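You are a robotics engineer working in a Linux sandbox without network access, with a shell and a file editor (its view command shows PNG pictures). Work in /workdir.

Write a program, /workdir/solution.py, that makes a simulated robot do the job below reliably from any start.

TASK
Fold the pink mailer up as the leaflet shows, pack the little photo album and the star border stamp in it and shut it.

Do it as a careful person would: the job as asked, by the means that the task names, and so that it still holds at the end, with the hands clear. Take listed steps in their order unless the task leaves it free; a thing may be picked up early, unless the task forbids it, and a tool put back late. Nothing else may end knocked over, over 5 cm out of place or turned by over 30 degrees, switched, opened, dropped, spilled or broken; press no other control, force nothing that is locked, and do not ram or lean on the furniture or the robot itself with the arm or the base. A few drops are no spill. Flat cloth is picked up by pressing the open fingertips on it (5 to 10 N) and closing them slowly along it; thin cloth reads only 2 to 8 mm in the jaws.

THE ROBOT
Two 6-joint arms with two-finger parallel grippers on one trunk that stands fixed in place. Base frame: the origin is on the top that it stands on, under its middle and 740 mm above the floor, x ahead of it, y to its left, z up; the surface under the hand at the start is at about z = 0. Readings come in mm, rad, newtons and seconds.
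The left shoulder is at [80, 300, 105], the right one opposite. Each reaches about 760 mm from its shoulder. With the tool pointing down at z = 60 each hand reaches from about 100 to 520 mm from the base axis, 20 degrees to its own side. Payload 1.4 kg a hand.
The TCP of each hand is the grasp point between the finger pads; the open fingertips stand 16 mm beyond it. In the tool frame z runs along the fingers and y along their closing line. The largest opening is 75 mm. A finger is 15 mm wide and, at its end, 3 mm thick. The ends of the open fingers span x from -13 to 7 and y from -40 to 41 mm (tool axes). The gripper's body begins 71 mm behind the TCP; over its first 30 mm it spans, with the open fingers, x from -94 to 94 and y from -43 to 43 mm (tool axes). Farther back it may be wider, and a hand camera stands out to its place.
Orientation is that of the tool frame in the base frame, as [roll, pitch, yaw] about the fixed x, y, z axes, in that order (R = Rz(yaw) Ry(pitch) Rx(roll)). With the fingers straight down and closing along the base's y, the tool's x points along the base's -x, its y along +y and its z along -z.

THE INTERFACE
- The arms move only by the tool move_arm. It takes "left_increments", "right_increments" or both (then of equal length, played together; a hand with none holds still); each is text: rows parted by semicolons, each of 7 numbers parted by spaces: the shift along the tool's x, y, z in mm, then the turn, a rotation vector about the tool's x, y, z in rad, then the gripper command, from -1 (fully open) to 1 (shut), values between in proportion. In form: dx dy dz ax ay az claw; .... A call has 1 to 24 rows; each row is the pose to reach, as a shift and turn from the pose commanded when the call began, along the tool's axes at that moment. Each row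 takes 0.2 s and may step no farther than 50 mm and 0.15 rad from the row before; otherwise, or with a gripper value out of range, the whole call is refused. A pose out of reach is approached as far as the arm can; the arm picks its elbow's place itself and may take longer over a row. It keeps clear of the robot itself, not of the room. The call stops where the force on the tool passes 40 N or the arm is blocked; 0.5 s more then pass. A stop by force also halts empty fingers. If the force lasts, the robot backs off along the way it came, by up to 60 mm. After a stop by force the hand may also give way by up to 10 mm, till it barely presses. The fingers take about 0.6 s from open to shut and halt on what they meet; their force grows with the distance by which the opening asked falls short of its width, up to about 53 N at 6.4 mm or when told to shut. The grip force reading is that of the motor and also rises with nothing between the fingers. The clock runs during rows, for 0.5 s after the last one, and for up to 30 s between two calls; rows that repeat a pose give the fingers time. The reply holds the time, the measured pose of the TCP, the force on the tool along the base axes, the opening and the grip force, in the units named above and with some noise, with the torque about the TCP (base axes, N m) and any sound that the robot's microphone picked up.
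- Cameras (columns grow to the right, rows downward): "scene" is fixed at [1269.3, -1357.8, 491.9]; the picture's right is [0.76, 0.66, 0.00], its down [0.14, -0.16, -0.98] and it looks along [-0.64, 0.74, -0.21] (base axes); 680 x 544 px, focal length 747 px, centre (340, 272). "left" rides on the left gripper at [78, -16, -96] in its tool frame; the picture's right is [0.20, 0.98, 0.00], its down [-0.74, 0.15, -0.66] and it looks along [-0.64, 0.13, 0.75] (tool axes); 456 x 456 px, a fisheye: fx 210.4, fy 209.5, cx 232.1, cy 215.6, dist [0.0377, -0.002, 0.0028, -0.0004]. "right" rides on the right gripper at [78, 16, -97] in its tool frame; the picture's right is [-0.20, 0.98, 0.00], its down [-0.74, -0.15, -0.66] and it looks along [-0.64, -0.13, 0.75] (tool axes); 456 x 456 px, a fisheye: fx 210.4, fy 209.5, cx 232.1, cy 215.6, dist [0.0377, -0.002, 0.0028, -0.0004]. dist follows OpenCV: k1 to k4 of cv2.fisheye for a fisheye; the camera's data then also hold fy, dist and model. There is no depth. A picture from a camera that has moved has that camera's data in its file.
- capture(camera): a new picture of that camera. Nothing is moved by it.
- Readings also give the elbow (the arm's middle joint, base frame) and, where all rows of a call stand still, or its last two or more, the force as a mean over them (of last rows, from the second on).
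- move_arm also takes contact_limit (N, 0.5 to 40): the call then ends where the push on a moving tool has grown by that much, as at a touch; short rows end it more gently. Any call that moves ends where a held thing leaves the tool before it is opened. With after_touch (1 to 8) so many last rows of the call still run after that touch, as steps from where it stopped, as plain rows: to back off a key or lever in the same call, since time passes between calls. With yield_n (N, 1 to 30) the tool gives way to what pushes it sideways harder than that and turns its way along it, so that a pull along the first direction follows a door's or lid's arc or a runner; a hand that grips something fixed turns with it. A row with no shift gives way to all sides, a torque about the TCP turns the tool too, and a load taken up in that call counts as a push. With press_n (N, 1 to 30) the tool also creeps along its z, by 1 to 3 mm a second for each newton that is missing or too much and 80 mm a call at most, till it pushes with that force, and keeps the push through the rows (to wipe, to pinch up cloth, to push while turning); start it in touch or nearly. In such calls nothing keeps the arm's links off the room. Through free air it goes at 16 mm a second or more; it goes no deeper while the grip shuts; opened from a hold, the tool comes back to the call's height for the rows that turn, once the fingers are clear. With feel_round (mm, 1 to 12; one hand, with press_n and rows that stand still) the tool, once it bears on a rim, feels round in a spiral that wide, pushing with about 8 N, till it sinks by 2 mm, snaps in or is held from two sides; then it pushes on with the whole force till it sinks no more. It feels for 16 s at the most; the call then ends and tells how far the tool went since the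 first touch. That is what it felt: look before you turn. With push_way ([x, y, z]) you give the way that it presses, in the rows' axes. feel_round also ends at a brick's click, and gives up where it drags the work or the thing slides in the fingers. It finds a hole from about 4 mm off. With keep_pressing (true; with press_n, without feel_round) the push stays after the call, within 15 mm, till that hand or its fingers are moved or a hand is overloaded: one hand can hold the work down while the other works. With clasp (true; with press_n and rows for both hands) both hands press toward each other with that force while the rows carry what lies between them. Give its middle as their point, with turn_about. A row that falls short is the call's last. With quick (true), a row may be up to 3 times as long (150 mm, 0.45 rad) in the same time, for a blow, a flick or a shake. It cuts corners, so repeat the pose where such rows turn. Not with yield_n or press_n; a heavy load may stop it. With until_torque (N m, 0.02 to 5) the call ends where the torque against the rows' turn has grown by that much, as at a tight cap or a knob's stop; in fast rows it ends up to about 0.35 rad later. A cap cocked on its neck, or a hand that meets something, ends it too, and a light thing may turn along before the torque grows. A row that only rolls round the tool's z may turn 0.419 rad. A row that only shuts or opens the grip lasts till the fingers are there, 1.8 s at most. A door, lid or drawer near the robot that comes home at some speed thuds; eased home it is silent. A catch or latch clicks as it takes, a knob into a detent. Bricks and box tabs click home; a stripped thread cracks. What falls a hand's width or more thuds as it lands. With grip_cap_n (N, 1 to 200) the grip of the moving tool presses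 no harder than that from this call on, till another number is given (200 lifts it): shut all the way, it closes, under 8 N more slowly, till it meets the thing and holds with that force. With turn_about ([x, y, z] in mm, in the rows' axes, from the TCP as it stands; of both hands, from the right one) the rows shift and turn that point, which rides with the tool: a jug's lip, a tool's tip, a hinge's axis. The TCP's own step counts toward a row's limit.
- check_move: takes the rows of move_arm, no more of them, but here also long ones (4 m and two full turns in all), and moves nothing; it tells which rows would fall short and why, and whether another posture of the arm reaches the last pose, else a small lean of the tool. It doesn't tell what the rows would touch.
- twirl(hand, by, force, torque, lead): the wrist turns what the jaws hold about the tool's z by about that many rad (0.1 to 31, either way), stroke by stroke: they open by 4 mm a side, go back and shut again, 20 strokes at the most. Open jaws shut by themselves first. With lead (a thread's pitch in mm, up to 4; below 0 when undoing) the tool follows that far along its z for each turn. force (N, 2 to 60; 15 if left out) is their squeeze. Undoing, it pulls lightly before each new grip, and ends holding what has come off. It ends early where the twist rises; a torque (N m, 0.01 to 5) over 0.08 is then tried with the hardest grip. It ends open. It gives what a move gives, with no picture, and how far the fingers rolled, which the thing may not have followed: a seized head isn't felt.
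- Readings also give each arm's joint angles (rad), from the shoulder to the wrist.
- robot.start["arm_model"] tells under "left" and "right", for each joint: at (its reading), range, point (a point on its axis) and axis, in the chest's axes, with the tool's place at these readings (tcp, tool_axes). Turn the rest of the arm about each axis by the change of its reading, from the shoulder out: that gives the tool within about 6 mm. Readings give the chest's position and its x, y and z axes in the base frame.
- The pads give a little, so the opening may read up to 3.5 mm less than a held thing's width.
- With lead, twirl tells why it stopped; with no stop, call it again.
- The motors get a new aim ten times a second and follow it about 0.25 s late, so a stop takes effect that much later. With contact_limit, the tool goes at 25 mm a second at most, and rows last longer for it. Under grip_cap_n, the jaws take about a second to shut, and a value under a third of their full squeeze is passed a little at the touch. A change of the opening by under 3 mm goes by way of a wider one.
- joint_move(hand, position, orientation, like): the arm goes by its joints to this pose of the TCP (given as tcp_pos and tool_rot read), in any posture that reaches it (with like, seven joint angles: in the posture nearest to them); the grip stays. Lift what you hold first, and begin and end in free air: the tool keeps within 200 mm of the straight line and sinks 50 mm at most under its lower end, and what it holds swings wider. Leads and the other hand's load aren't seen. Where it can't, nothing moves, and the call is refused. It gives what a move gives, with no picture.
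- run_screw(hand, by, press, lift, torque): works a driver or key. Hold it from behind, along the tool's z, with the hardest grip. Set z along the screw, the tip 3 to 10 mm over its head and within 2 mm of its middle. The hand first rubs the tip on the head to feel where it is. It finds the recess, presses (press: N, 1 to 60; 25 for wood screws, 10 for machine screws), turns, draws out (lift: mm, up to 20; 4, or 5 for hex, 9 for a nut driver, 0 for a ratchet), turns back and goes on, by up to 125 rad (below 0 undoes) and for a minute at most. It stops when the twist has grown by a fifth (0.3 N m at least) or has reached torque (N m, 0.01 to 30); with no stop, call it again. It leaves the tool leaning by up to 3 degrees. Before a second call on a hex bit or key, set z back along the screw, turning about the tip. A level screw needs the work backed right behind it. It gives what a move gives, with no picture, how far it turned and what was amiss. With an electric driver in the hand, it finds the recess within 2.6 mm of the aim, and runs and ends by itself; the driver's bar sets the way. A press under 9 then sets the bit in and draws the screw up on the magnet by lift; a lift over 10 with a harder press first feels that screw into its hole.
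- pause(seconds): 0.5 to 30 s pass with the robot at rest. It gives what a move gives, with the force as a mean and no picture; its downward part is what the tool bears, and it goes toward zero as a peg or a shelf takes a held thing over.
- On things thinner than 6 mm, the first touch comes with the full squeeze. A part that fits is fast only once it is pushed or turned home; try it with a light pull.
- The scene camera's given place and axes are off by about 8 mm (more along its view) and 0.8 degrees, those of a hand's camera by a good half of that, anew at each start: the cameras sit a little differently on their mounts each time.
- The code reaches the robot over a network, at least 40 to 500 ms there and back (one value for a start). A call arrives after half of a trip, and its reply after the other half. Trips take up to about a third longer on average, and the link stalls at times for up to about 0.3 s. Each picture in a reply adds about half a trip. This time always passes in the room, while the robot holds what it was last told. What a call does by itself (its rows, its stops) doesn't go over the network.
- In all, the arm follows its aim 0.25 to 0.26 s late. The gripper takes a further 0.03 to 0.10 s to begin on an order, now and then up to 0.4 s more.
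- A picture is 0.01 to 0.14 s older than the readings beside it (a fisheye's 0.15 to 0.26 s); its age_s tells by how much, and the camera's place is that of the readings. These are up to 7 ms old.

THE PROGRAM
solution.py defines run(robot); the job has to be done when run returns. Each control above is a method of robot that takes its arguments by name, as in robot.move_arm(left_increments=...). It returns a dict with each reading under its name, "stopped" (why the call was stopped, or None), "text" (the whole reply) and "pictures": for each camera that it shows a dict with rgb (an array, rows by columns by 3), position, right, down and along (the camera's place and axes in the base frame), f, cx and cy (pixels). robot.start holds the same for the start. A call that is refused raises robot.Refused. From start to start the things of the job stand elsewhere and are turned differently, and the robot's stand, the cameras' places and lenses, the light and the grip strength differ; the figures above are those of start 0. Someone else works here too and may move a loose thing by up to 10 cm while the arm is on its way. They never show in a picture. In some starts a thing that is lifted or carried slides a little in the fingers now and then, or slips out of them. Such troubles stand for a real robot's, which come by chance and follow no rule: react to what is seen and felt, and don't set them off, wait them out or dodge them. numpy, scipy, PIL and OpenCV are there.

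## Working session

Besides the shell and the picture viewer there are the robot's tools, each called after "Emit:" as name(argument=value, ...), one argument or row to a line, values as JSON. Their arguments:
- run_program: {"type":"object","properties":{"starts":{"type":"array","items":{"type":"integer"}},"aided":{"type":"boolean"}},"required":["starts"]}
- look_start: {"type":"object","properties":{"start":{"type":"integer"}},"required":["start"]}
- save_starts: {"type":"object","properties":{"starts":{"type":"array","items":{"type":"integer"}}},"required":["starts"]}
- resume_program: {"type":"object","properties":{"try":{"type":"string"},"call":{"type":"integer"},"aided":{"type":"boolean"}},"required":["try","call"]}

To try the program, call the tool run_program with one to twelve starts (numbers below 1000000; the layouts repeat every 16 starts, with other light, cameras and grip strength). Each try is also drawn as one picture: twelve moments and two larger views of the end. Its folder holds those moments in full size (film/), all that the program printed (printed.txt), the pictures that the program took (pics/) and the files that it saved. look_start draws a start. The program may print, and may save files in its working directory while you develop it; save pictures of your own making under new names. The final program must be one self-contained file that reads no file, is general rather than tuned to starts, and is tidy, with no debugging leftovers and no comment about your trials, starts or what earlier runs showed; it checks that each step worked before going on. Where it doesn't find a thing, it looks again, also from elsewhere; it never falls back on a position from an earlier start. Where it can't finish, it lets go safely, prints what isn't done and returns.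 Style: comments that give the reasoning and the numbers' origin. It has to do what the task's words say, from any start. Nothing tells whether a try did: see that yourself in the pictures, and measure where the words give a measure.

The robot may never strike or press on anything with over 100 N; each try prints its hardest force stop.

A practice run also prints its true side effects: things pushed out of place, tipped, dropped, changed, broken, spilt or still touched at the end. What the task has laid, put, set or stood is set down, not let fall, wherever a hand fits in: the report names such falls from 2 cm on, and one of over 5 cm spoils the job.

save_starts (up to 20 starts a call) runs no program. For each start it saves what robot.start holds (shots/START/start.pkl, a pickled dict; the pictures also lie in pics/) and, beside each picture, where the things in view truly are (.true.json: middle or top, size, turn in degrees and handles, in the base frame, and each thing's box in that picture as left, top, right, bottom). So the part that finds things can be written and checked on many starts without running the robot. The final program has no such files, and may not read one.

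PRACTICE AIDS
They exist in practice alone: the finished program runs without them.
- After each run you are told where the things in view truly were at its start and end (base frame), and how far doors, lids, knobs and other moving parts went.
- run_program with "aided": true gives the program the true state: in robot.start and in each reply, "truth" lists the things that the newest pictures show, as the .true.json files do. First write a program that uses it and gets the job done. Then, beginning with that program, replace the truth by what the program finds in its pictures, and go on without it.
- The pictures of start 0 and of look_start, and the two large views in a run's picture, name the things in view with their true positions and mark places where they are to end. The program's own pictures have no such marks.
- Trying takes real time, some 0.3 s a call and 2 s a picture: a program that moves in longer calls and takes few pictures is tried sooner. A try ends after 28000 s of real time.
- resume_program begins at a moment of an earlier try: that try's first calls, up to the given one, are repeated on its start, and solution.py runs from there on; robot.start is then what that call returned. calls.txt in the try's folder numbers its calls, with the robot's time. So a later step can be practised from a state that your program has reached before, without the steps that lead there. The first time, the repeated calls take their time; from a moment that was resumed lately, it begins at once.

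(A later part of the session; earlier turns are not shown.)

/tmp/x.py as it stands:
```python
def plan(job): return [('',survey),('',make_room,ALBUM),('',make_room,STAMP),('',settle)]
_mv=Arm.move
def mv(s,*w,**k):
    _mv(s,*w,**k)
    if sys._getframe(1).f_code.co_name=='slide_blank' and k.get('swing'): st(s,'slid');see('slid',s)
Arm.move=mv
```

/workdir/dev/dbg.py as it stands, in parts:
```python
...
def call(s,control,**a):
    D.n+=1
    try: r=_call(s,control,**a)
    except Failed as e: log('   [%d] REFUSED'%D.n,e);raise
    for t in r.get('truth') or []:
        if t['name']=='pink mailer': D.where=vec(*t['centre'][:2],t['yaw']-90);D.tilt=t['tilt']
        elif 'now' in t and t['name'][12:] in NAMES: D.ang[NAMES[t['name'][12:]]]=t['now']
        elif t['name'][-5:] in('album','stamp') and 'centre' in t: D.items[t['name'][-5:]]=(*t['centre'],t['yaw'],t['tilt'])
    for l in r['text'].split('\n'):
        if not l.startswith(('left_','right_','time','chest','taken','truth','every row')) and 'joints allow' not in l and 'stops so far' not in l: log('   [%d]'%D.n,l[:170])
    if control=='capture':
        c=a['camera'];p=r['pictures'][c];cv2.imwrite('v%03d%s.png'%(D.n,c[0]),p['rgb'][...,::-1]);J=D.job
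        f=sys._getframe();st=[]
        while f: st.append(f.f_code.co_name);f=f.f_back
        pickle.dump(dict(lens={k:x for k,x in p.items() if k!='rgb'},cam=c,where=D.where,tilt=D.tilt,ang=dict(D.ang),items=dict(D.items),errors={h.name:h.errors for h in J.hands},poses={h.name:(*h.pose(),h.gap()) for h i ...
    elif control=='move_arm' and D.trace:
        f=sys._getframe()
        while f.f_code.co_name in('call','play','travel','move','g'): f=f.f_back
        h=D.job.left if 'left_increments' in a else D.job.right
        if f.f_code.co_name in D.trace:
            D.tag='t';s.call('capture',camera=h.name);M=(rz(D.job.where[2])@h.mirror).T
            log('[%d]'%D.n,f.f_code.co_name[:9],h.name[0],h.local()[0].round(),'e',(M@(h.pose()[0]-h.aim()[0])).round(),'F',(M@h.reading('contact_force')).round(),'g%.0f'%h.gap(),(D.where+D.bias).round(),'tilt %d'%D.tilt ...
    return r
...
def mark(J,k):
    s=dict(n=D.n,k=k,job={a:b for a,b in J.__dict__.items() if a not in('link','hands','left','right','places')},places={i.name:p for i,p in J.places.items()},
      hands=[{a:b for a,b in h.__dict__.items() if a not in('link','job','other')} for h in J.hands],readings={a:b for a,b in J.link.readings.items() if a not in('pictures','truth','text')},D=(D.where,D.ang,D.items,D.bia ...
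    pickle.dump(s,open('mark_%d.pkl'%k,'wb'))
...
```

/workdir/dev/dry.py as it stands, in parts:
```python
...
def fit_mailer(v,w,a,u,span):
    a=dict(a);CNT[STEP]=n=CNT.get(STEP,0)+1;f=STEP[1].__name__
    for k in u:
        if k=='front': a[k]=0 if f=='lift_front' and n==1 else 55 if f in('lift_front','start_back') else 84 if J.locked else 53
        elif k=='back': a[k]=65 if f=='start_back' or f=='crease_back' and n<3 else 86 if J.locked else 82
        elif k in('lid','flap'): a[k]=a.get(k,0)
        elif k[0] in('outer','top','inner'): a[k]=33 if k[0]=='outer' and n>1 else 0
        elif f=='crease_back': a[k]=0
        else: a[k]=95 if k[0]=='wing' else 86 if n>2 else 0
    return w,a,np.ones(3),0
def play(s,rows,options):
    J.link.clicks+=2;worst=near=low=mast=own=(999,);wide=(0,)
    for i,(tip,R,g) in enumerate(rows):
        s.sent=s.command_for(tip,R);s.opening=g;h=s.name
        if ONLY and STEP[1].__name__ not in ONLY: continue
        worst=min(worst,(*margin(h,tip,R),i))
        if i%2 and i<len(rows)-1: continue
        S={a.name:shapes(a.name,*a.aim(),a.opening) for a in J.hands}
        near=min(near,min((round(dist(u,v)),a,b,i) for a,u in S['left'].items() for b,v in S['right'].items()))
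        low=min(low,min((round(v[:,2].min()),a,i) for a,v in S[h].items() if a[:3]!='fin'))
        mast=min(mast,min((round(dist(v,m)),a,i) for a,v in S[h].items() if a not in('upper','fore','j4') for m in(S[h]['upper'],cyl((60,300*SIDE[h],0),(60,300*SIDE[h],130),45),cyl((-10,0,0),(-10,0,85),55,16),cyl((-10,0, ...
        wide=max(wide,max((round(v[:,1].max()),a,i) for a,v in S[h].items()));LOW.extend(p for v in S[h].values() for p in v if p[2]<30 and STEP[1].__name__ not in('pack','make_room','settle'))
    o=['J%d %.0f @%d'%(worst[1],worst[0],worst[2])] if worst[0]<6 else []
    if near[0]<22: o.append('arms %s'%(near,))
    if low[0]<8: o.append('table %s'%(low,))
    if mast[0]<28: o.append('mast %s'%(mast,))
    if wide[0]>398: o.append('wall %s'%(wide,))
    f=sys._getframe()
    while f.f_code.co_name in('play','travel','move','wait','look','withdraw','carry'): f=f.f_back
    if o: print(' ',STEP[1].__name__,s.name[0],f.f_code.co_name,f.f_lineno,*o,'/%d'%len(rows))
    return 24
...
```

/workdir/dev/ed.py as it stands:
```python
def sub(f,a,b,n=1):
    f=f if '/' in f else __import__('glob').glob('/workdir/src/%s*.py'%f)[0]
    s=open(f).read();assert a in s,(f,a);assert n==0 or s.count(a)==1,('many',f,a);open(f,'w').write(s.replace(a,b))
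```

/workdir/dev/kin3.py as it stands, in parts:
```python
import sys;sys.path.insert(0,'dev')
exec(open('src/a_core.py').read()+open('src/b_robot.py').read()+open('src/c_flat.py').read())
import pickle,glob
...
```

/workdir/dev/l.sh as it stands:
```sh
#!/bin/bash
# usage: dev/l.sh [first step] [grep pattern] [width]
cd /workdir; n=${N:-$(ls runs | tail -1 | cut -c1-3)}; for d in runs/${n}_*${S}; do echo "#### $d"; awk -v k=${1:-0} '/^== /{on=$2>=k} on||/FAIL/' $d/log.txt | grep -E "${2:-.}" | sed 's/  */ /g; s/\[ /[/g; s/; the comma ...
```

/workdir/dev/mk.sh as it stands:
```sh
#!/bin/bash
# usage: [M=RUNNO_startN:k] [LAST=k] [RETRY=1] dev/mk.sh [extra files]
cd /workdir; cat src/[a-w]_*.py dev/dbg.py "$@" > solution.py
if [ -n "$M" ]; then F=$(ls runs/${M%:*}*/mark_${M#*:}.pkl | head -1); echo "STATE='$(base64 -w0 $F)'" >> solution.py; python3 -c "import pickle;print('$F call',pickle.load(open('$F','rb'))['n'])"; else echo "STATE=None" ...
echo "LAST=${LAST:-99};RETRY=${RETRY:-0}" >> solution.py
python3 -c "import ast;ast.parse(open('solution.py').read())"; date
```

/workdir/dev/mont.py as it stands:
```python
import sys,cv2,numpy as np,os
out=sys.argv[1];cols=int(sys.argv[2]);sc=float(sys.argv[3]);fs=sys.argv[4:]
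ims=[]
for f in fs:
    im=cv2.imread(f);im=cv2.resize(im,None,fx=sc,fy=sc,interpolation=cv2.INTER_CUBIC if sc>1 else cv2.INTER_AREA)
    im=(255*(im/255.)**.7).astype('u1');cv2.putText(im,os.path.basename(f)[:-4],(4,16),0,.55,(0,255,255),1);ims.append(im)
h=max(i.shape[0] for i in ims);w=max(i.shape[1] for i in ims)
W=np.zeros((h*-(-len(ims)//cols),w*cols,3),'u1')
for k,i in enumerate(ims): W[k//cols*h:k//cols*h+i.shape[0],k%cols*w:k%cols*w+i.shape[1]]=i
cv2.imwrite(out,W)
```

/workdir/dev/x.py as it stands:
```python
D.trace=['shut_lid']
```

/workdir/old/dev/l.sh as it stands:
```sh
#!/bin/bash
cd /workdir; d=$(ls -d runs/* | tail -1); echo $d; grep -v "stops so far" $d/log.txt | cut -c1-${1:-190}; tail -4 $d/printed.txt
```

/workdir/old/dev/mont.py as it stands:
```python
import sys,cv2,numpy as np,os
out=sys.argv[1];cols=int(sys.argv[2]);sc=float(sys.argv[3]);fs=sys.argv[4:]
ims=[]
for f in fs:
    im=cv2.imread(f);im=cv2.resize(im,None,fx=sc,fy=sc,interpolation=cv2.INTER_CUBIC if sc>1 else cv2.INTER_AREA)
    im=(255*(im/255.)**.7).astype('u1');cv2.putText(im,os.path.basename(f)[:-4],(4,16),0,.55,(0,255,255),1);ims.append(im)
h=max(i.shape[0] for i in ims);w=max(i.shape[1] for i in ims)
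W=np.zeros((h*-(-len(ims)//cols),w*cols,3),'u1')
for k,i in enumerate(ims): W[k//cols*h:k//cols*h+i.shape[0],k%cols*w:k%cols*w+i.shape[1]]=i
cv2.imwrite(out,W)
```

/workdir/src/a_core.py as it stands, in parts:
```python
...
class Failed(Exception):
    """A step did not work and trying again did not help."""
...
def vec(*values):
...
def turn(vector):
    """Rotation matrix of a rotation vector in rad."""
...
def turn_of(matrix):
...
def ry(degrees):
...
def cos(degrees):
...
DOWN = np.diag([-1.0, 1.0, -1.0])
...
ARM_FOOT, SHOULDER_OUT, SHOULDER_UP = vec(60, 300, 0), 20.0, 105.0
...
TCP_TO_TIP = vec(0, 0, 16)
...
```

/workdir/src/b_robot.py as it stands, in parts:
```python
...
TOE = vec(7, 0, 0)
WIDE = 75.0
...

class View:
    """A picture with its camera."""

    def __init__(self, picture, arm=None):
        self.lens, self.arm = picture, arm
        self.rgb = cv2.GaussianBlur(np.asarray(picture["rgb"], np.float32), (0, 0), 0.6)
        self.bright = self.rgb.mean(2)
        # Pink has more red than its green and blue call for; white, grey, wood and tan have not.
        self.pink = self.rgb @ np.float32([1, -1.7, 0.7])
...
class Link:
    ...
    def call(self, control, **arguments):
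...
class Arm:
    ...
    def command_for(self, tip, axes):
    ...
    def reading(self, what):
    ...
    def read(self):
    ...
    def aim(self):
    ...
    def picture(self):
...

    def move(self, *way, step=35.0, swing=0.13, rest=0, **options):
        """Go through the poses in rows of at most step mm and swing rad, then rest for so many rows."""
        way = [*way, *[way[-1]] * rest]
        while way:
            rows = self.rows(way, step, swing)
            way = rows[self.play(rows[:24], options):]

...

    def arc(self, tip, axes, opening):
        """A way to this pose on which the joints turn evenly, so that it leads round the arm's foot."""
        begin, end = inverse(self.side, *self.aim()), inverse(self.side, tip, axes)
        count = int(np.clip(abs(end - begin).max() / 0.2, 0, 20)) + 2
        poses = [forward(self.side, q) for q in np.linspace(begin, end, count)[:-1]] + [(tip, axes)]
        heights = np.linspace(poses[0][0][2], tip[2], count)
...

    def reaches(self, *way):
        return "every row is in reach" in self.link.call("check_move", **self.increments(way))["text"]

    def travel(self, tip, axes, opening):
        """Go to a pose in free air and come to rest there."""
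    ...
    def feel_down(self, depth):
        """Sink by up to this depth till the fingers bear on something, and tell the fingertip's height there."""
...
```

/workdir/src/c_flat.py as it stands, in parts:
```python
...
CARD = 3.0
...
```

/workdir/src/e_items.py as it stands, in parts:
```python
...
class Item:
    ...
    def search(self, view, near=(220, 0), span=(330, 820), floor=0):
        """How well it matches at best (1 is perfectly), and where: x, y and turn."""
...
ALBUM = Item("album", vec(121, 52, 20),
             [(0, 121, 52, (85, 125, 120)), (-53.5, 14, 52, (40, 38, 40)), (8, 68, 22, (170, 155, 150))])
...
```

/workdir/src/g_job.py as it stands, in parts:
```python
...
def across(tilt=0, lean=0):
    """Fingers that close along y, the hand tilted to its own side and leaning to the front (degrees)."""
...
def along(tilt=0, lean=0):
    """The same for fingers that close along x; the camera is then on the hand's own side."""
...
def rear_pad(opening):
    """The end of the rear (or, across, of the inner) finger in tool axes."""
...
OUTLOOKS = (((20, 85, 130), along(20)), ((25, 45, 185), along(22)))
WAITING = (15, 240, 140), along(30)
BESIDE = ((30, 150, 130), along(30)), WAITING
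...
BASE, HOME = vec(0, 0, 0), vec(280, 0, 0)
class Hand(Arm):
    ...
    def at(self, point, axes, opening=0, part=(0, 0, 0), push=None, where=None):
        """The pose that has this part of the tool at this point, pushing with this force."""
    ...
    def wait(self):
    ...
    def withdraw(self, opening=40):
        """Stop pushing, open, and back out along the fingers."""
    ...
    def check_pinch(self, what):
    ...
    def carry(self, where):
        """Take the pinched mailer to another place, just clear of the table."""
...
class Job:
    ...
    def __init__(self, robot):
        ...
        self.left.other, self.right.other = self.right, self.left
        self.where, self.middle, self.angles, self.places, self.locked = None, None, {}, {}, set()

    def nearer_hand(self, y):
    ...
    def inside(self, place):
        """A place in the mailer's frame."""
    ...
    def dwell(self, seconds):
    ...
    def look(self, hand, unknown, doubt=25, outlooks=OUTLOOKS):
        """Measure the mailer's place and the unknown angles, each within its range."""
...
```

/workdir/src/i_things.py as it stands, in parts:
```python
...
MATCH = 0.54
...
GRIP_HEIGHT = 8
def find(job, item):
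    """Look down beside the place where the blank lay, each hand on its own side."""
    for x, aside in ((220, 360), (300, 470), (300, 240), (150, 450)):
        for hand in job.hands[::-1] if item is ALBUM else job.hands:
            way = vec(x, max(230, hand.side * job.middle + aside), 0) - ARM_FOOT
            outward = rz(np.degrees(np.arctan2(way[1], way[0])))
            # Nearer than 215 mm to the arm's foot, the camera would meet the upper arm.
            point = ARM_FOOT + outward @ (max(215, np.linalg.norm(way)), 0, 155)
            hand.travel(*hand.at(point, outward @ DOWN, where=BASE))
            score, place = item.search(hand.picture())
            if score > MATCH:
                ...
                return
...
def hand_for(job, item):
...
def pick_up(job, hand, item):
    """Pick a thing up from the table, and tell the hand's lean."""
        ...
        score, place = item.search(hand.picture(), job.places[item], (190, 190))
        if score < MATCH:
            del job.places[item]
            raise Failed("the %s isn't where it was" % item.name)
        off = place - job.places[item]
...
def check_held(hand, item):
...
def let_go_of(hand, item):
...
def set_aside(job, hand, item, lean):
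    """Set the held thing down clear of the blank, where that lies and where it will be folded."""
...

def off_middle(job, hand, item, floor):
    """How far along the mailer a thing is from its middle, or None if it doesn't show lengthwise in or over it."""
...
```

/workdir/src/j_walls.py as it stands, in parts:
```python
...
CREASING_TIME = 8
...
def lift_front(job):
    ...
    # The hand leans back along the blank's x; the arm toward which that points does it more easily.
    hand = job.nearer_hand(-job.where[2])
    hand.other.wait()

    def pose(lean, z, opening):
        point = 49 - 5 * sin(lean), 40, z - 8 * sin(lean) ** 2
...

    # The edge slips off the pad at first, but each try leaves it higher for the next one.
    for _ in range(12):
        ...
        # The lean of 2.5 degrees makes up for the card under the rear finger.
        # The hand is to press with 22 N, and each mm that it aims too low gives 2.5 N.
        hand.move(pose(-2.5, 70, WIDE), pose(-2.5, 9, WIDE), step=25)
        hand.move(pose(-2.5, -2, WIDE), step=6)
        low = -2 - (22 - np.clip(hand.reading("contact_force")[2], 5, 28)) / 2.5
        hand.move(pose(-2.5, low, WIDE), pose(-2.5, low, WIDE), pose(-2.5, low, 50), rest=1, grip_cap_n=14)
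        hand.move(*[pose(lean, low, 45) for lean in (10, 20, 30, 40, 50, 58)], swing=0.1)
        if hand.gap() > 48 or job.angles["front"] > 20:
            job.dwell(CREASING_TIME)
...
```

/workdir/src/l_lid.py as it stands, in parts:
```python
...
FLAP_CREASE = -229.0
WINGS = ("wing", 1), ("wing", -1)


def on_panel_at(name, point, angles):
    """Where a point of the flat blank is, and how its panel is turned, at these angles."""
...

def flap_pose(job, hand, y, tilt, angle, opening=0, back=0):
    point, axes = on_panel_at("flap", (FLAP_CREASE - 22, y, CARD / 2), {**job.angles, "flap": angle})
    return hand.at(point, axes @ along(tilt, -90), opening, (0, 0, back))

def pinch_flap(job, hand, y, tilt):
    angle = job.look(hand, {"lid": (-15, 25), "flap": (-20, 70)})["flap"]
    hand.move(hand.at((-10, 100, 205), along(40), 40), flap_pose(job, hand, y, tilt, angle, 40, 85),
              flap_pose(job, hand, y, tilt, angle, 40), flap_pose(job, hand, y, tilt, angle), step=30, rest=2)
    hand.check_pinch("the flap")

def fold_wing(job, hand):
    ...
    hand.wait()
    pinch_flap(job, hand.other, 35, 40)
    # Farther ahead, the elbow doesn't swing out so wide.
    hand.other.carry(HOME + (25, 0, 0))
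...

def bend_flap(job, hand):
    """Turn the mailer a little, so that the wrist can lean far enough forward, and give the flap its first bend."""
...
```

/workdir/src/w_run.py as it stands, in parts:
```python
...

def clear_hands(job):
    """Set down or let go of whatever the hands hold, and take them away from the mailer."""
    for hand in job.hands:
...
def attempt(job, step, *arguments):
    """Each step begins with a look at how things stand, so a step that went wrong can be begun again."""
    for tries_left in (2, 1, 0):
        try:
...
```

```bash
cd /workdir && S=t23 dev/l.sh 11 . 110 | grep -v -E "fall short|fit" | head -28; S=t26 dev/l.sh 0 'album|stamp|stopped' 100 | head -30; cd runs/055_start19 && python3 ../../dev/mont.py /tmp/m.png 4 0.9 v454r.png v456r.png ../055_start22/v439r.png ../055_start22/v441r.png
```

```text
#### runs/055_start23
== 11 pack album call 299 t=589
[307] album 0.83 [183 -395 261] true (185.0, -390.0, 10.0, -99.0, 0)
[311] album 0.83 [182 -395 261] true (185.0, -390.0, 10.0, -99.0, 0)
 [317] felt 5.2 r [-101.5 397.8 2.9] err [-1.6 -0.7 2.9] F [2.8 -2.7 17.9] gap 74.6
[325] album 0.61 [277.9 -24.4 90 ] true (282.0, -2.0, 88.0, -90.0, 2)
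 [329] felt 16.6 r [-3 -10.3 15 ] err [-0.9 0.6 7 ] F [-0.1 -1.9 16 ] gap 51.5
[332] album 0.80 [278.9 13.6 270 ] true (282.0, 15.0, 13.0, -90.0, 0)
== 12 pack stamp call 334 t=630
 grasp (0, 15)
[343] stamp 0.86 [190 404 271] true (189.0, 399.0, 11.0, -89.0, 0)
 grasp (0, 15)
[349] stamp 0.86 [190 404 271] true (189.0, 399.0, 11.0, -89.0, 0)
 [355] felt 4.2 l [-91.5 415.6 2.5] err [-0.9 -0.8 2.5] F [-0.3 -5.9 14.1] gap 74.9
 [358] stopped in row 18 (left hand): the held thing left the tool
 grasp (0, 15)
[373] stamp 0.39 [212 339 282] true (249.0, 302.0, 11.0, -5.0, 0)
[377] stamp 0.83 [247 306 354] true (249.0, 302.0, 11.0, -5.0, 0)
[383] stamp 0.84 [247 303 174] true (249.0, 302.0, 11.0, -5.0, 0)
[386] stamp 0.84 [246 303 174] true (249.0, 302.0, 11.0, -5.0, 0)
 [393] felt 0.6 l [-42.6 307.4 -0.6] err [-0.3 -1.1 2.4] F [1.1 -1.7 9.8] gap 74.6
[401] stamp 0.54 [279.1 -4.2 270 ] true (284.0, -5.0, 95.0, -89.0, 1)
 [406] felt 31.1 l [-2.8 8.8 29.5] err [-0.8 -0.2 4.6] F [1.2 -2.9 11.7] gap 39.5
[409] stamp 0.70 [280.1 -5.2 271 ] true (284.0, -4.0, 34.0, -89.0, 0)
== 13 fold_wing right call 411 t=724
== 14 fold_wing left call 425 t=756
== 15 shut_lid call 439 t=787
[454] shut_lid r [-71 -4 193] e [-57 -57 -39] F [-1 -1 3] g71 [258 -0 -14] B=87 f=47 F=88 be-=90 be+=90 fe-=90
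#### runs/055_start26
== 1 make_room album call 31 t=60
[34] album 0.69 [219 -633 198] true (218.0, -629.0, 10.0, -162.0, 0)
== 2 make_room stamp call 36 t=75
[38] stamp 0.75 [327 244 334] true (324.0, 240.0, 11.0, 154.0, 0)
[41] stamp 0.80 [330 245 154] true (324.0, 240.0, 11.0, 154.0, 0)
[44] stamp 0.81 [330 245 154] true (324.0, 240.0, 11.0, 154.0, 0)
[59] stamp 0.48 [345 201 151] true (365.0, 182.0, 11.0, 153.0, 0)
[65] stamp 0.42 [430 37 273] true (365.0, 182.0, 11.0, 153.0, 0)
[68] stamp 0.37 [428 -526 96] true (365.0, 182.0, 11.0, 153.0, 0)
[70] stamp 0.69 [366 187 152] true (365.0, 182.0, 11.0, 153.0, 0)
[73] stamp 0.74 [371 186 153] true (365.0, 182.0, 11.0, 153.0, 0)
[76] stamp 0.74 [371 187 153] true (365.0, 182.0, 11.0, 153.0, 0)
 [204] stopped in row 9 (right hand): the force on the tool passed its limit at 40 N (the readings a
== 11 pack album call 363 t=769
[370] album 0.80 [218 -633 197] true (218.0, -629.0, 10.0, -162.0, 0)
[373] album 0.79 [218 -634 197] true (218.0, -629.0, 10.0, -162.0, 0)
 [382] stopped in row 1 (right hand): the held thing left the tool
[394] album 0.81 [219 -634 197] true (218.0, -629.0, 10.0, -163.0, 0)
[396] album 0.81 [219 -634 197] true (218.0, -629.0, 10.0, -163.0, 0)
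[411] album 0.70 [277.2 -3.8 271 ] true (273.0, 0.0, 92.0, -89.0, 1)
[418] album 0.80 [277.2 -0.8 270 ] true (272.0, 0.0, 13.0, -89.0, 0)
== 12 pack stamp call 420 t=859
[426] stamp 0.82 [250 291 0] true (244.0, 289.0, 11.0, -179.0, 0)
[429] stamp 0.81 [249 291 -1] true (244.0, 289.0, 11.0, -179.0, 0)
[444] stamp 0.48 [275.8 -3.9 271 ] true (272.0, -6.0, 92.0, 91.0, 1)
[451] stamp 0.72 [276.8 -4.9 270 ] true (273.0, -5.0, 34.0, 91.0, 0)
 [502] stopped in row 4 (right hand): the held thing left the tool
{'album': (264.0, -2.0, 13.0, -104.0, 0), 'stamp': (264.0, -7.0, 34.0, 76.0, 0)}
Trouble: the stamp isn't between the fingers.
```

View /tmp/m.png

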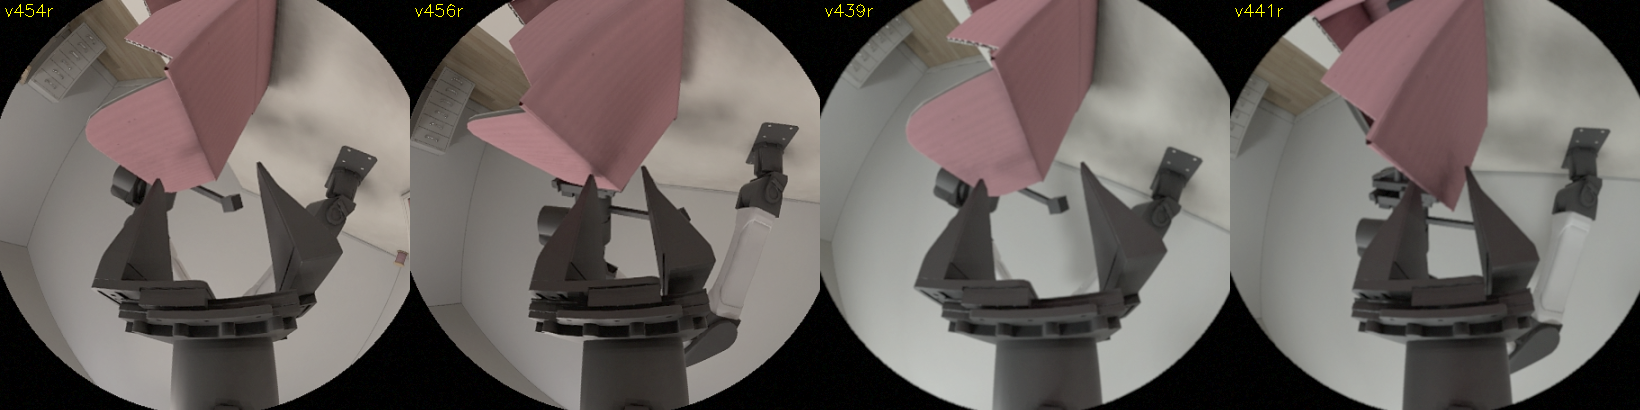

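```bash
cd /workdir/runs/055_start24 && python3 - <<'E'
import cv2,numpy as np
a=[cv2.imread(f) for f in('v198s.png','v197r.png','../055_start20/v061l.png')]
a=[cv2.resize(x,None,fx=500/x.shape[0],fy=500/x.shape[0]) for x in a]
cv2.imwrite('/tmp/m.png',np.hstack(a))
E
```

```text
(no output)
```

View /tmp/m.png

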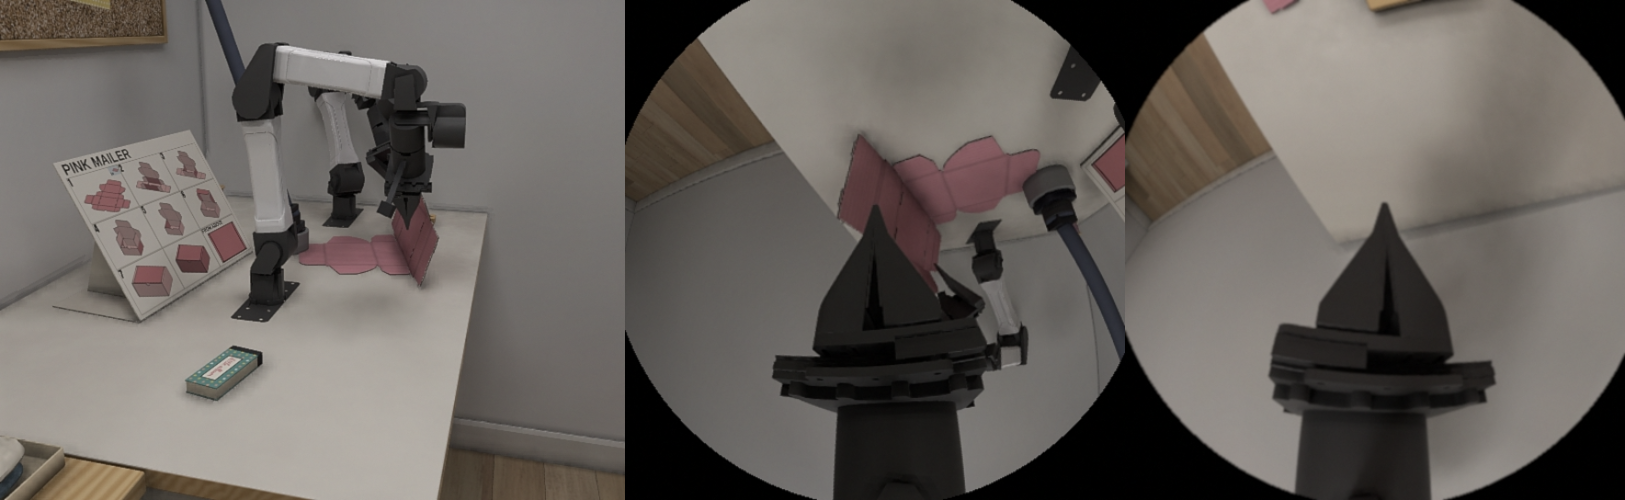

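```bash
cd /workdir && python3 - <<'E'
exec(open('dev/ed.py').read())
s=open('src/b_robot.py').read()
a=s.index('    def move(self');b=s.index('    def arc(self')
s=s[:a]+'''    def commands(self, way):
        return [(*self.command_for(tip, axes), opening) for tip, axes, opening in way]

    def move(self, *way, step=35.0, swing=0.13, rest=0, **options):
        """Go through the poses in rows of at most step mm and swing rad, then rest for so many rows."""
        rows = self.commands(in_steps((*self.aim(), self.opening), [*way, *[way[-1]] * rest], step, swing))
        while rows:
            rows = in_steps((*self.sent, self.opening), rows, *LONGEST_ROW)
            rows = rows[self.play(rows[:24], options):]

    def increments(self, rows):
        origin, frame = self.sent
        lines = []
        for tip, axes, opening in rows:
            row = *frame.T @ (tip - axes @ TCP_TO_TIP - origin) + TCP_TO_TIP, *turn_of(frame.T @ axes)
            lines.append(" ".join("%.5f" % value for value in (*row, np.clip(1 - 2 * opening / WIDE, -1, 1))))
        return {self.name + "_increments": "; ".join(lines)}

    def play(self, rows, options):
        """Send commanded poses and tell how many of them are done."""
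        reply = self.link.call("move_arm", **self.increments(rows), **options)
        if not reply["stopped"] and "out of reach" not in reply["text"]:
            self.sent, self.opening = rows[-1][:2], rows[-1][2]
            return len(rows)
        # A stop sets the commanded poses of both arms to their measured ones.
        for arm in self.link.arms:
            arm.sent, arm.exact = arm.read(), False
        stop = re.search(r"stopped in row (\\d+)", reply["text"])
        done = np.clip(int(stop[1]) - 1, 1, len(rows)) if stop else len(rows)
        self.opening = rows[done - 1][2]
        # Card that only brushes past both fingers counts as a held thing that has left them.
        if "held thing left" not in reply["text"]:
            raise Failed("the %s arm was stopped: %s" % (self.name, reply["stopped"] or "out of reach"))
        return done

'''+s[b:]
s=s.replace('**self.increments(way))["text"]','**self.increments(self.commands(way)))["text"]').replace('''        return "every row is in reach" in self.link.call("check_move", **self.increments(self.commands(way)))["text"]''','''        reply = self.link.call("check_move", **self.increments(self.commands(way)))
        return "every row is in reach" in reply["text"]''')
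s=s.replace('''class View:''','''# The interface's limits for a row, in mm and rad, less what a turn adds to the TCP's step.
LONGEST_ROW = 46, 0.145


def in_steps(begin, way, step, swing):
    """A way through poses (fingertip, tool axes, opening), cut into steps of at most so many mm and rad."""
    rows = [begin]
    for end in way:
        tip, axes, opening = rows[-1]
        shift, twist, grip = end[0] - tip, turn_of(end[1] @ axes.T), end[2] - opening
        count = np.ceil(max(np.linalg.norm(shift) / step, np.linalg.norm(twist) / swing, abs(grip) / 25, 1) - 0.01)
        rows += [(tip + part * shift, turn(part * twist) @ axes, opening + part * grip)
                 for part in np.arange(1, count + 1) / count]
    return rows[1:]


class View:''')
open('src/b_robot.py','w').write(s)
sub('dev/dry.py','s.sent=s.command_for(tip,R)','s.sent=(tip,R)')
sub('dev/dry.py','round(v[:,1].max())','round(abs(v[:,1]).max())')
E
python3 dev/dry.py 0 -15 settle lift_front start_back crease_back fold_ears fold_side fold_wing shut_lid
```

```text
== blank 0.0 -15.0
  start_back r start_back 94 arms (19, 'body', 'j5', 0) /10
  start_back l start_back 97 wall (472, 'upper', 8) /9
  start_back l start_back 99 wall (467, 'upper', 0) /19
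  crease_back r nudge_back 118 wall (488, 'upper', 10) /18
  crease_back r crease_back 140 wall (451, 'upper', 2) /15
  crease_back r crease_back 144 wall (467, 'upper', 12) /17
  fold_side r nudge_back 118 wall (466, 'upper', 16) /17
  fold_side r fold_side 110 wall (454, 'upper', 0) /2
  fold_side r latch 90 J4 3 @2 /5
  fold_side r latch 92 J4 3 @0 /7
  fold_side r latch 93 J4 2 @3 /6
  fold_side r latch 94 J4 4 @0 /5
  fold_side r fold_side 119 J4 6 @1 /5
  fold_side r fold_side 121 J4 4 @2 /3
  fold_side r fold_side 122 J4 5 @0 /24
  fold_side l latch 90 J4 3 @2 /5
  fold_side l latch 92 J4 3 @0 /7
  fold_side l latch 93 J4 2 @3 /6
  fold_side l latch 94 J4 4 @0 /5
  fold_side l fold_side 119 J4 6 @1 /5
  fold_side l fold_side 121 J4 4 @2 /3
  fold_side l fold_side 122 J4 5 @0 /24Traceback (most recent call last):
  File "/workdir/dev/dry.py", line 54, in <module>
    for STEP in plan(J): STEP[1](J,*STEP[2:])
                         ~~~~~~~^^^^^^^^^^^^^
  File "<string>", line 140, in pack
Failed: the album doesn't lie in the mailer
```

```bash
cd /workdir && python3 - <<'E'
exec(open('dev/ed.py').read())
sub('j','''    hand = job.nearer_hand(-job.where[2])
    other = hand.other
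    other.wait()
    pinch_front''','''    # This swings the elbow far out, and the table may stand against a wall on its left.
    hand, other = job.right, job.left
    other.wait()
    pinch_front''')
sub('j','''        # The hand is to press with 22 N, and each mm that it aims too low gives 2.5 N.
''','')
sub('j','''    # The edge slips off''','''    def adjusted(z):
        # The hand is to press with 22 N, and each mm that it aims too low gives 2.5 N.
        return z - (22 - max(hand.reading("contact_force")[2], 5)) / 2.5

    # The edge slips off''')
sub('j','''        low = -2 - (22 - np.clip(hand.reading("contact_force")[2], 5, 28)) / 2.5
''','''        low = adjusted(-2)
''')
sub('j','''        hand.move(*[pose(lean, low, 45) for lean in (10, 20, 30, 40, 50, 58)], swing=0.1)
''','''        for leans in (10, 20), (30, 40), (50, 58):
            hand.move(*[pose(lean, low, 45) for lean in leans], swing=0.1)
            low = max(low, adjusted(low) - 1)
''')
sub('i','''    for x, aside in ((220, 360), (300, 470), (300, 240), (150, 450)):
        for hand in job.hands[::-1] if item is ALBUM else job.hands:
            way = vec(x, max(230, hand.side * job.middle + aside), 0) - ARM_FOOT
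''','''    for x, aside in ((220, 360), (300, 470), (300, 240), (150, 450)):
        for hand in job.hands[::-1] if item is ALBUM else job.hands:
            way = vec(x, aside + max(-130, hand.side * job.middle), 0) - ARM_FOOT
''')
sub('i','''            # Nearer than 215 mm to the arm's foot, the camera would meet the upper arm.
            point = ARM_FOOT + outward @ (max(215, np.linalg.norm(way)), 0, 155)
            hand.travel(*hand.at(point, outward @ DOWN, where=BASE))
''','''            # From here all shows up to the arm's foot; any nearer, the camera would meet the upper arm.
            hand.travel(*hand.at(ARM_FOOT + outward @ (220, 0, 155), outward @ DOWN, where=BASE))
''')
sub('i','''        if score < MATCH:
            del job.places[item]
            raise''','''        if score < MATCH:
            raise''')
s=open('src/i_things.py').read()
s=s[:s.index('def off_middle')]+'''def seen_inside(job, hand, item, floor):
    """Where a thing lies lengthwise in the mailer, in the mailer's frame, or None."""
    score, place = item.search(hand.picture(), job.where, (110, 110), floor)
    x, y, angle = job.inside(place)
    if score > MATCH and abs(x) < 30 and abs(y) < 35 and abs(cos(angle)) < 0.35:
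        return vec(x, hand.side * y)
    return None


def lay_in(job, hand, item, floor):
    hand.wait()
    lean = pick_up(job, hand, item)
    if lean:
        set_aside(job, hand, item, lean)
        lean = pick_up(job, hand, item)
    # It is carried low, as it may slip, and rises only to pass 14 mm above the wall.
    axes = along(-lean)
    hand.move(*hand.arc(*hand.at((15, 205, 24), axes)), step=25)
    job.look(hand.other, {}, outlooks=(WAITING, *OUTLOOKS))
    hand.other.wait()
    check_held(hand, item)
    hand.move(*[hand.at(point, axes) for point in ((5, 185, 88), (-2, 30, 88), (-2, 8, 88))], step=25, rest=2)
    hand.move(hand.at((-2, 8, floor + GRIP_HEIGHT + 6), axes), step=15)
    check_held(hand, item)
    hand.move(hand.at((-2, 8, hand.feel_down(20)), axes))
    let_go_of(hand, item)


def centre(hand, item, floor, place):
    """Grip a thing that lies in the mailer, and slide it to the middle."""
    opening, z = item.size[1] + 12, floor + GRIP_HEIGHT + 4
    hand.move(*[hand.at((*place + (0, 8), height), along(), opening) for height in (90, 90, z)], step=15)
    hand.move(hand.at((*place + (0, 8), z), along()), rest=3, grip_cap_n=30)
    check_held(hand, item)
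    hand.move(hand.at((-2, 8, z + 1), along()), step=5, rest=2)
    let_go_of(hand, item)


def pack(job, item, floor):
    """Lay a thing into the middle of the mailer, along its length, on what reaches up to this height."""
    hand = job.right if item is ALBUM else job.left
    hand.other.wait()
    job.look(hand, {})
    hand.travel(*hand.at((0, 8, 100), along(), WIDE))
    if seen_inside(job, hand, item, floor) is None:
        hand.move(hand.at((15, 60, 130), along(10), WIDE))
        hand.wait()
        hand = hand_for(job, item)
        hand.other.wait()
        lay_in(job, hand, item, floor)
    for _ in range(3):
        place = seen_inside(job, hand, item, floor)
        if place is None:
            break
        # The flap and the wings will come down 44 and 68 mm from the middle, at the nearest.
        if (abs(place) + item.size[1::-1] / 2 < (44, 68)).all():
            hand.move(hand.at((15, 60, 130), along(10), WIDE))
            hand.wait()
            return
        centre(hand, item, floor, place)
    raise Failed("the %s doesn't lie in the middle of the mailer" % item.name)
'''
open('src/i_things.py','w').write(s)

s=open('src/l_lid.py').read()
s=s.replace('''WINGS = ("wing", 1), ("wing", -1)
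''','''LID = {"lid": (-25, 100), "flap": (-20, 110)}
''')
s=s.replace('''def flap_pose(job, hand, y, tilt, angle, opening=0, back=0):
    point, axes = on_panel_at("flap", (FLAP_CREASE - 22, y, CARD / 2), {**job.angles, "flap": angle})
''','''def flap_pose(job, hand, y, tilt, lid, flap, opening=0, back=0):
    point, axes = on_panel_at("flap", (FLAP_CREASE - 22, y, CARD / 2), {**job.angles, "lid": lid, "flap": flap})
''')
a=s.index('    angle = job.look(hand, {"lid"');b=s.index('    hand.check_pinch("the flap")')
s=s[:a]+'''    poses = [flap_pose(job, hand, y, tilt, job.angles["lid"], job.angles["flap"], opening, back)
             for opening, back in ((40, 85), (40, 0), (0, 0))]
    hand.move(hand.at((-10, 100, 205), along(40), 40), *poses, step=30, rest=2)
'''+s[b:]
s=s.replace('''    pinch_flap(job, hand.other, 35, 40)
''','''    job.look(hand.other, {"lid": (-15, 15), "flap": (-20, 20)}, outlooks=OUTLOOKS[::-1])
    pinch_flap(job, hand.other, 35, 40)
''')
s=s[:s.index('def bend_flap')]+'''def hold_side(job, hand):
    """Hold the mailer down by the top of a side wall."""
    job.look(hand, {}, outlooks=BESIDE)
    hand.move(hand.at((0, 140, 110), across(35)), hand.at((0, 85, 74), across(35)), step=30)
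    hand.move(hand.at((0, 85, 66), across(35)), hand.at((0, 85, 67), across(35), push=(0, 0, -10)), step=4)


def bend_flap(job, hand):
    """The wrist leans only till the flap is level, even with the mailer turned to it, so the lid is bent back."""
    def pose(*arguments):
        return flap_pose(job, hand, -10, 48, *arguments)

    pinch_flap(job, hand, -10, 48)
    hand.carry(vec(270, 0, 15 * hand.side))
    hold_side(job, hand.other)
    hand.move(*[pose(*angles) for angles in np.linspace((job.angles["lid"], job.angles["flap"]), (-30, 118), 9)], swing=0.08)
    job.dwell(CREASING_TIME)
    hand.move(pose(-15, 95), pose(0, 75), pose(12, 66), pose(0, 66), pose(0, 66, 40), pose(0, 66, 40, 85), step=20)
    if job.look(hand, LID, outlooks=BESIDE)["flap"] < 50:
        raise Failed("the flap doesn't stay bent")


def shut_lid(job):
    """Bring the lid down with the flap held in between two fingers, so that it passes inside the front wall."""
    hand = job.right
    hand.other.wait()
    # A finger on a flap that is bent less would tip the lid and not fold the flap.
    if job.look(hand, LID)["flap"] < 55:
        bend_flap(job, hand)
    else:
        hold_side(job, hand.other)
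    first_lid, first_flap = job.angles["lid"], job.angles["flap"]

    def astride(lid, flap, on_lid=40, on_flap=42, above=0):
        """The fingers on the lid and on the flap, at these distances from the crease between them."""
        angles = {"back": 88, "lid": lid, "flap": flap}
        rear, axes = on_panel_at("lid", (FLAP_CREASE + on_lid, 0, 0), angles)
        front, _ = on_panel_at("flap", (FLAP_CREASE - on_flap, 0, 0), angles)
        span = np.linalg.norm(front - rear)
        lean = np.clip(np.degrees(np.arcsin((rear - front)[2] / span)), -35, 32)
        # The lid's crease pushes back with about 1 N for each 30 degrees.
        return hand.at(front + ry(lean) @ (0, 0, above), along(35, lean), span, TOE - rear_pad(span), axes[:, 2] * lid / 30)

    def on_top(lid, force=0):
        point, _ = on_panel_at("lid", (FLAP_CREASE + 22, 0, 0), {"back": 90, "lid": lid})
        return hand.at(point, along(30, -12), 40, TOE + rear_pad(40), (0, 0, -force))

    if first_lid < 62:
        hand.move(hand.at((20, 90, 215), along(35), WIDE),
                  *[astride(first_lid, first_flap, 33, 45, above) for above in (40, 3)], step=30)
        hand.move(*[astride(first_lid, flap, 35, 44) for flap in np.linspace(first_flap, 135, 6)], step=12)
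        job.dwell(CREASING_TIME / 2)
        hand.move(*[astride(lid, 132) for lid in np.linspace(first_lid, 58, 7)], step=12)
        hand.move(astride(66, 122, 40, 38), astride(75, 108, 34, 24), astride(80, 102, 32, 15), step=8)
    else:
        hand.move(hand.at((25, 30, 150), along(25), 40), on_top(first_lid - 10))
    hand.move(on_top(82, 3), on_top(90, 3), step=6)
    hand.move(on_top(92, 6), step=4, rest=5)
    hand.move(on_top(90), on_top(75), hand.at((25, 60, 130), along(25), 40), step=15)
    hand.other.withdraw(0)
    hand.other.wait()
    job.angles["back"] = 90
    angles = job.look(hand, LID)
    hand.wait()
    # A flap that is inside doesn't show, which reads as 60 degrees or more.
    if angles["lid"] < 83 or angles["flap"] < 50:
        raise Failed("the lid isn't shut")
'''
open('src/l_lid.py','w').write(s)
sub('w','''    for tries_left in (2, 1, 0):''','''    for tries_left in (4, 3, 2, 1, 0):''')
sub('w','''            clear_hands(job)
''','''            job.places.clear()
            clear_hands(job)
''')
sub('dev/dry.py',"CNT={}","SEEN=[]\ndef seen_inside(j,h,i,f): SEEN.append(i);return [None,vec(5,12),vec(0,0)][SEEN.count(i)-1]\nCNT={}")
sub('dev/dry.py',"a[k]=a.get(k,0)","a[k]=0 if f!='shut_lid' or n==1 else {'lid':0,'flap':66}[k] if n==3 else 90")
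E
python3 dev/dry.py 0 -24 start_back pack shut_lid;  python3 dev/dry.py 240 35 make_room start_back
```

```text
== blank 0.0 -24.0
  start_back l start_back 99 arms (19, 'j5', 'body', 0) /10
  start_back r start_back 102 wall (472, 'upper', 8) /9
  start_back r start_back 104 wall (467, 'upper', 0) /19
  pack l pick_up 57 wall (416, 'arm+1', 22) /23
  pack l pick_up 66 wall (416, 'arm+1', 1) /2
  pack l pick_up 67 wall (416, 'arm+1', 1) /2
  pack l pick_up 69 wall (416, 'arm+1', 0) /7
  pack l pick_up 71 wall (412, 'body', 1) /2
  pack l lay_in 124 wall (402, 'body', 0) /21
  shut_lid r bend_flap 70 J4 3 @14 /15
  shut_lid r bend_flap 71 J4 4 @0 /12
low: [(110, 0), (130, 0), (150, 0), (170, 0), (190, 77), (210, 0), (230, 74), (250, 69), (270, 85), (290, 91), (310, 116), (330, 119), (350, 71), (370, 81), (390, 81), (410, 72)]
== blank 240.0 35.0
  make_room r find 18 J4 2 @15 /18
  make_room r pick_up 57 J4 5 @0 /7
  make_room l find 18 J4 2 @23 wall (627, 'j5', 23) /24
  make_room l find 18 J4 2 @0 wall (627, 'j5', 1) /2
  make_room l make_room 104 J4 2 @0 wall (619, 'j5', 0) /24
  start_back r pinch_front 57 J4 1 @3 /8
  start_back l start_back 99 arms (19, 'j5', 'body', 0) /10
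  start_back r start_back 102 wall (472, 'upper', 8) /9
  start_back r start_back 104 wall (467, 'upper', 0) /19
low: [(110, 0), (130, 0), (150, 0), (170, 0), (190, 77), (210, 0), (230, 74), (250, 69), (270, 69), (290, 50), (310, 0), (330, 27), (350, 33), (370, 63), (390, 72), (410, 72)]
```

```bash
cd /workdir && python3 - <<'E'
exec(open('dev/ed.py').read())
sub('l','vec(270, 0, 15 * hand.side)','vec(268, 0, 18 * hand.side)')
sub('i','(220, 0, 155)','(220, 0, 150)')
sub('i','''    hand.travel(*hand.at((0, 8, 100), along(), WIDE))
    if seen_inside(job, hand, item, floor) is None:
        hand.move(hand.at((15, 60, 130), along(10), WIDE))
        hand.wait()
        hand = hand_for(job, item)
        hand.other.wait()
        lay_in(job, hand, item, floor)
''','''    if item in job.brought:
        hand.travel(*hand.at((0, 8, 100), along(), WIDE))
        if seen_inside(job, hand, item, floor) is None:
            job.brought.remove(item)
            leave_mailer(hand)
    if item not in job.brought:
        hand.wait()
        hand = hand_for(job, item)
        lay_in(job, hand, item, floor)
''')
sub('i','''            hand.move(hand.at((15, 60, 130), along(10), WIDE))
            hand.wait()
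            return
''','''            return leave_mailer(hand)
''')
sub('i','''def lay_in(job, hand, item, floor):
    hand.wait()
''','''def leave_mailer(hand):
    hand.move(hand.at((15, 60, 130), along(10), WIDE))
    hand.wait()


def lay_in(job, hand, item, floor):
    hand.other.wait()
''')
sub('i','''    check_held(hand, item)
    hand.move(*[hand.at(point, axes) for point in ((5''','''    check_held(hand, item)
    job.brought.add(item)
    hand.move(*[hand.at(point, axes) for point in ((5''')
sub('g','''        self.where, self.middle, self.angles, self.places, self.locked = None, None, {}, {}, set()
''','''        # The mailer's place, the y at which it lay at first, its creases' angles and its finished sides.
        self.where, self.middle, self.angles, self.locked = None, None, {}, set()
        # The things' places on the table, and the things that have been carried over the mailer's wall.
        self.places, self.brought = {}, set()
''')
sub('dev/dbg.py',"'right','places')}","'right','places','brought')}")
sub('dev/dry.py',"[None,vec(5,12),vec(0,0)]","[vec(5,22),vec(0,0)]")
sub('dev/dbg.py',"'e',(M@(h.pose()[0]-h.aim()[0])).round(),","")
E
python3 dev/dry.py 0 -24 shut_lid | head -5; echo "D.trace=['shut_lid','bend_flap']" > dev/x.py; RETRY=1 dev/mk.sh dev/x.py
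```

```text
== blank 0.0 -24.0
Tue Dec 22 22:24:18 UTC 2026
```

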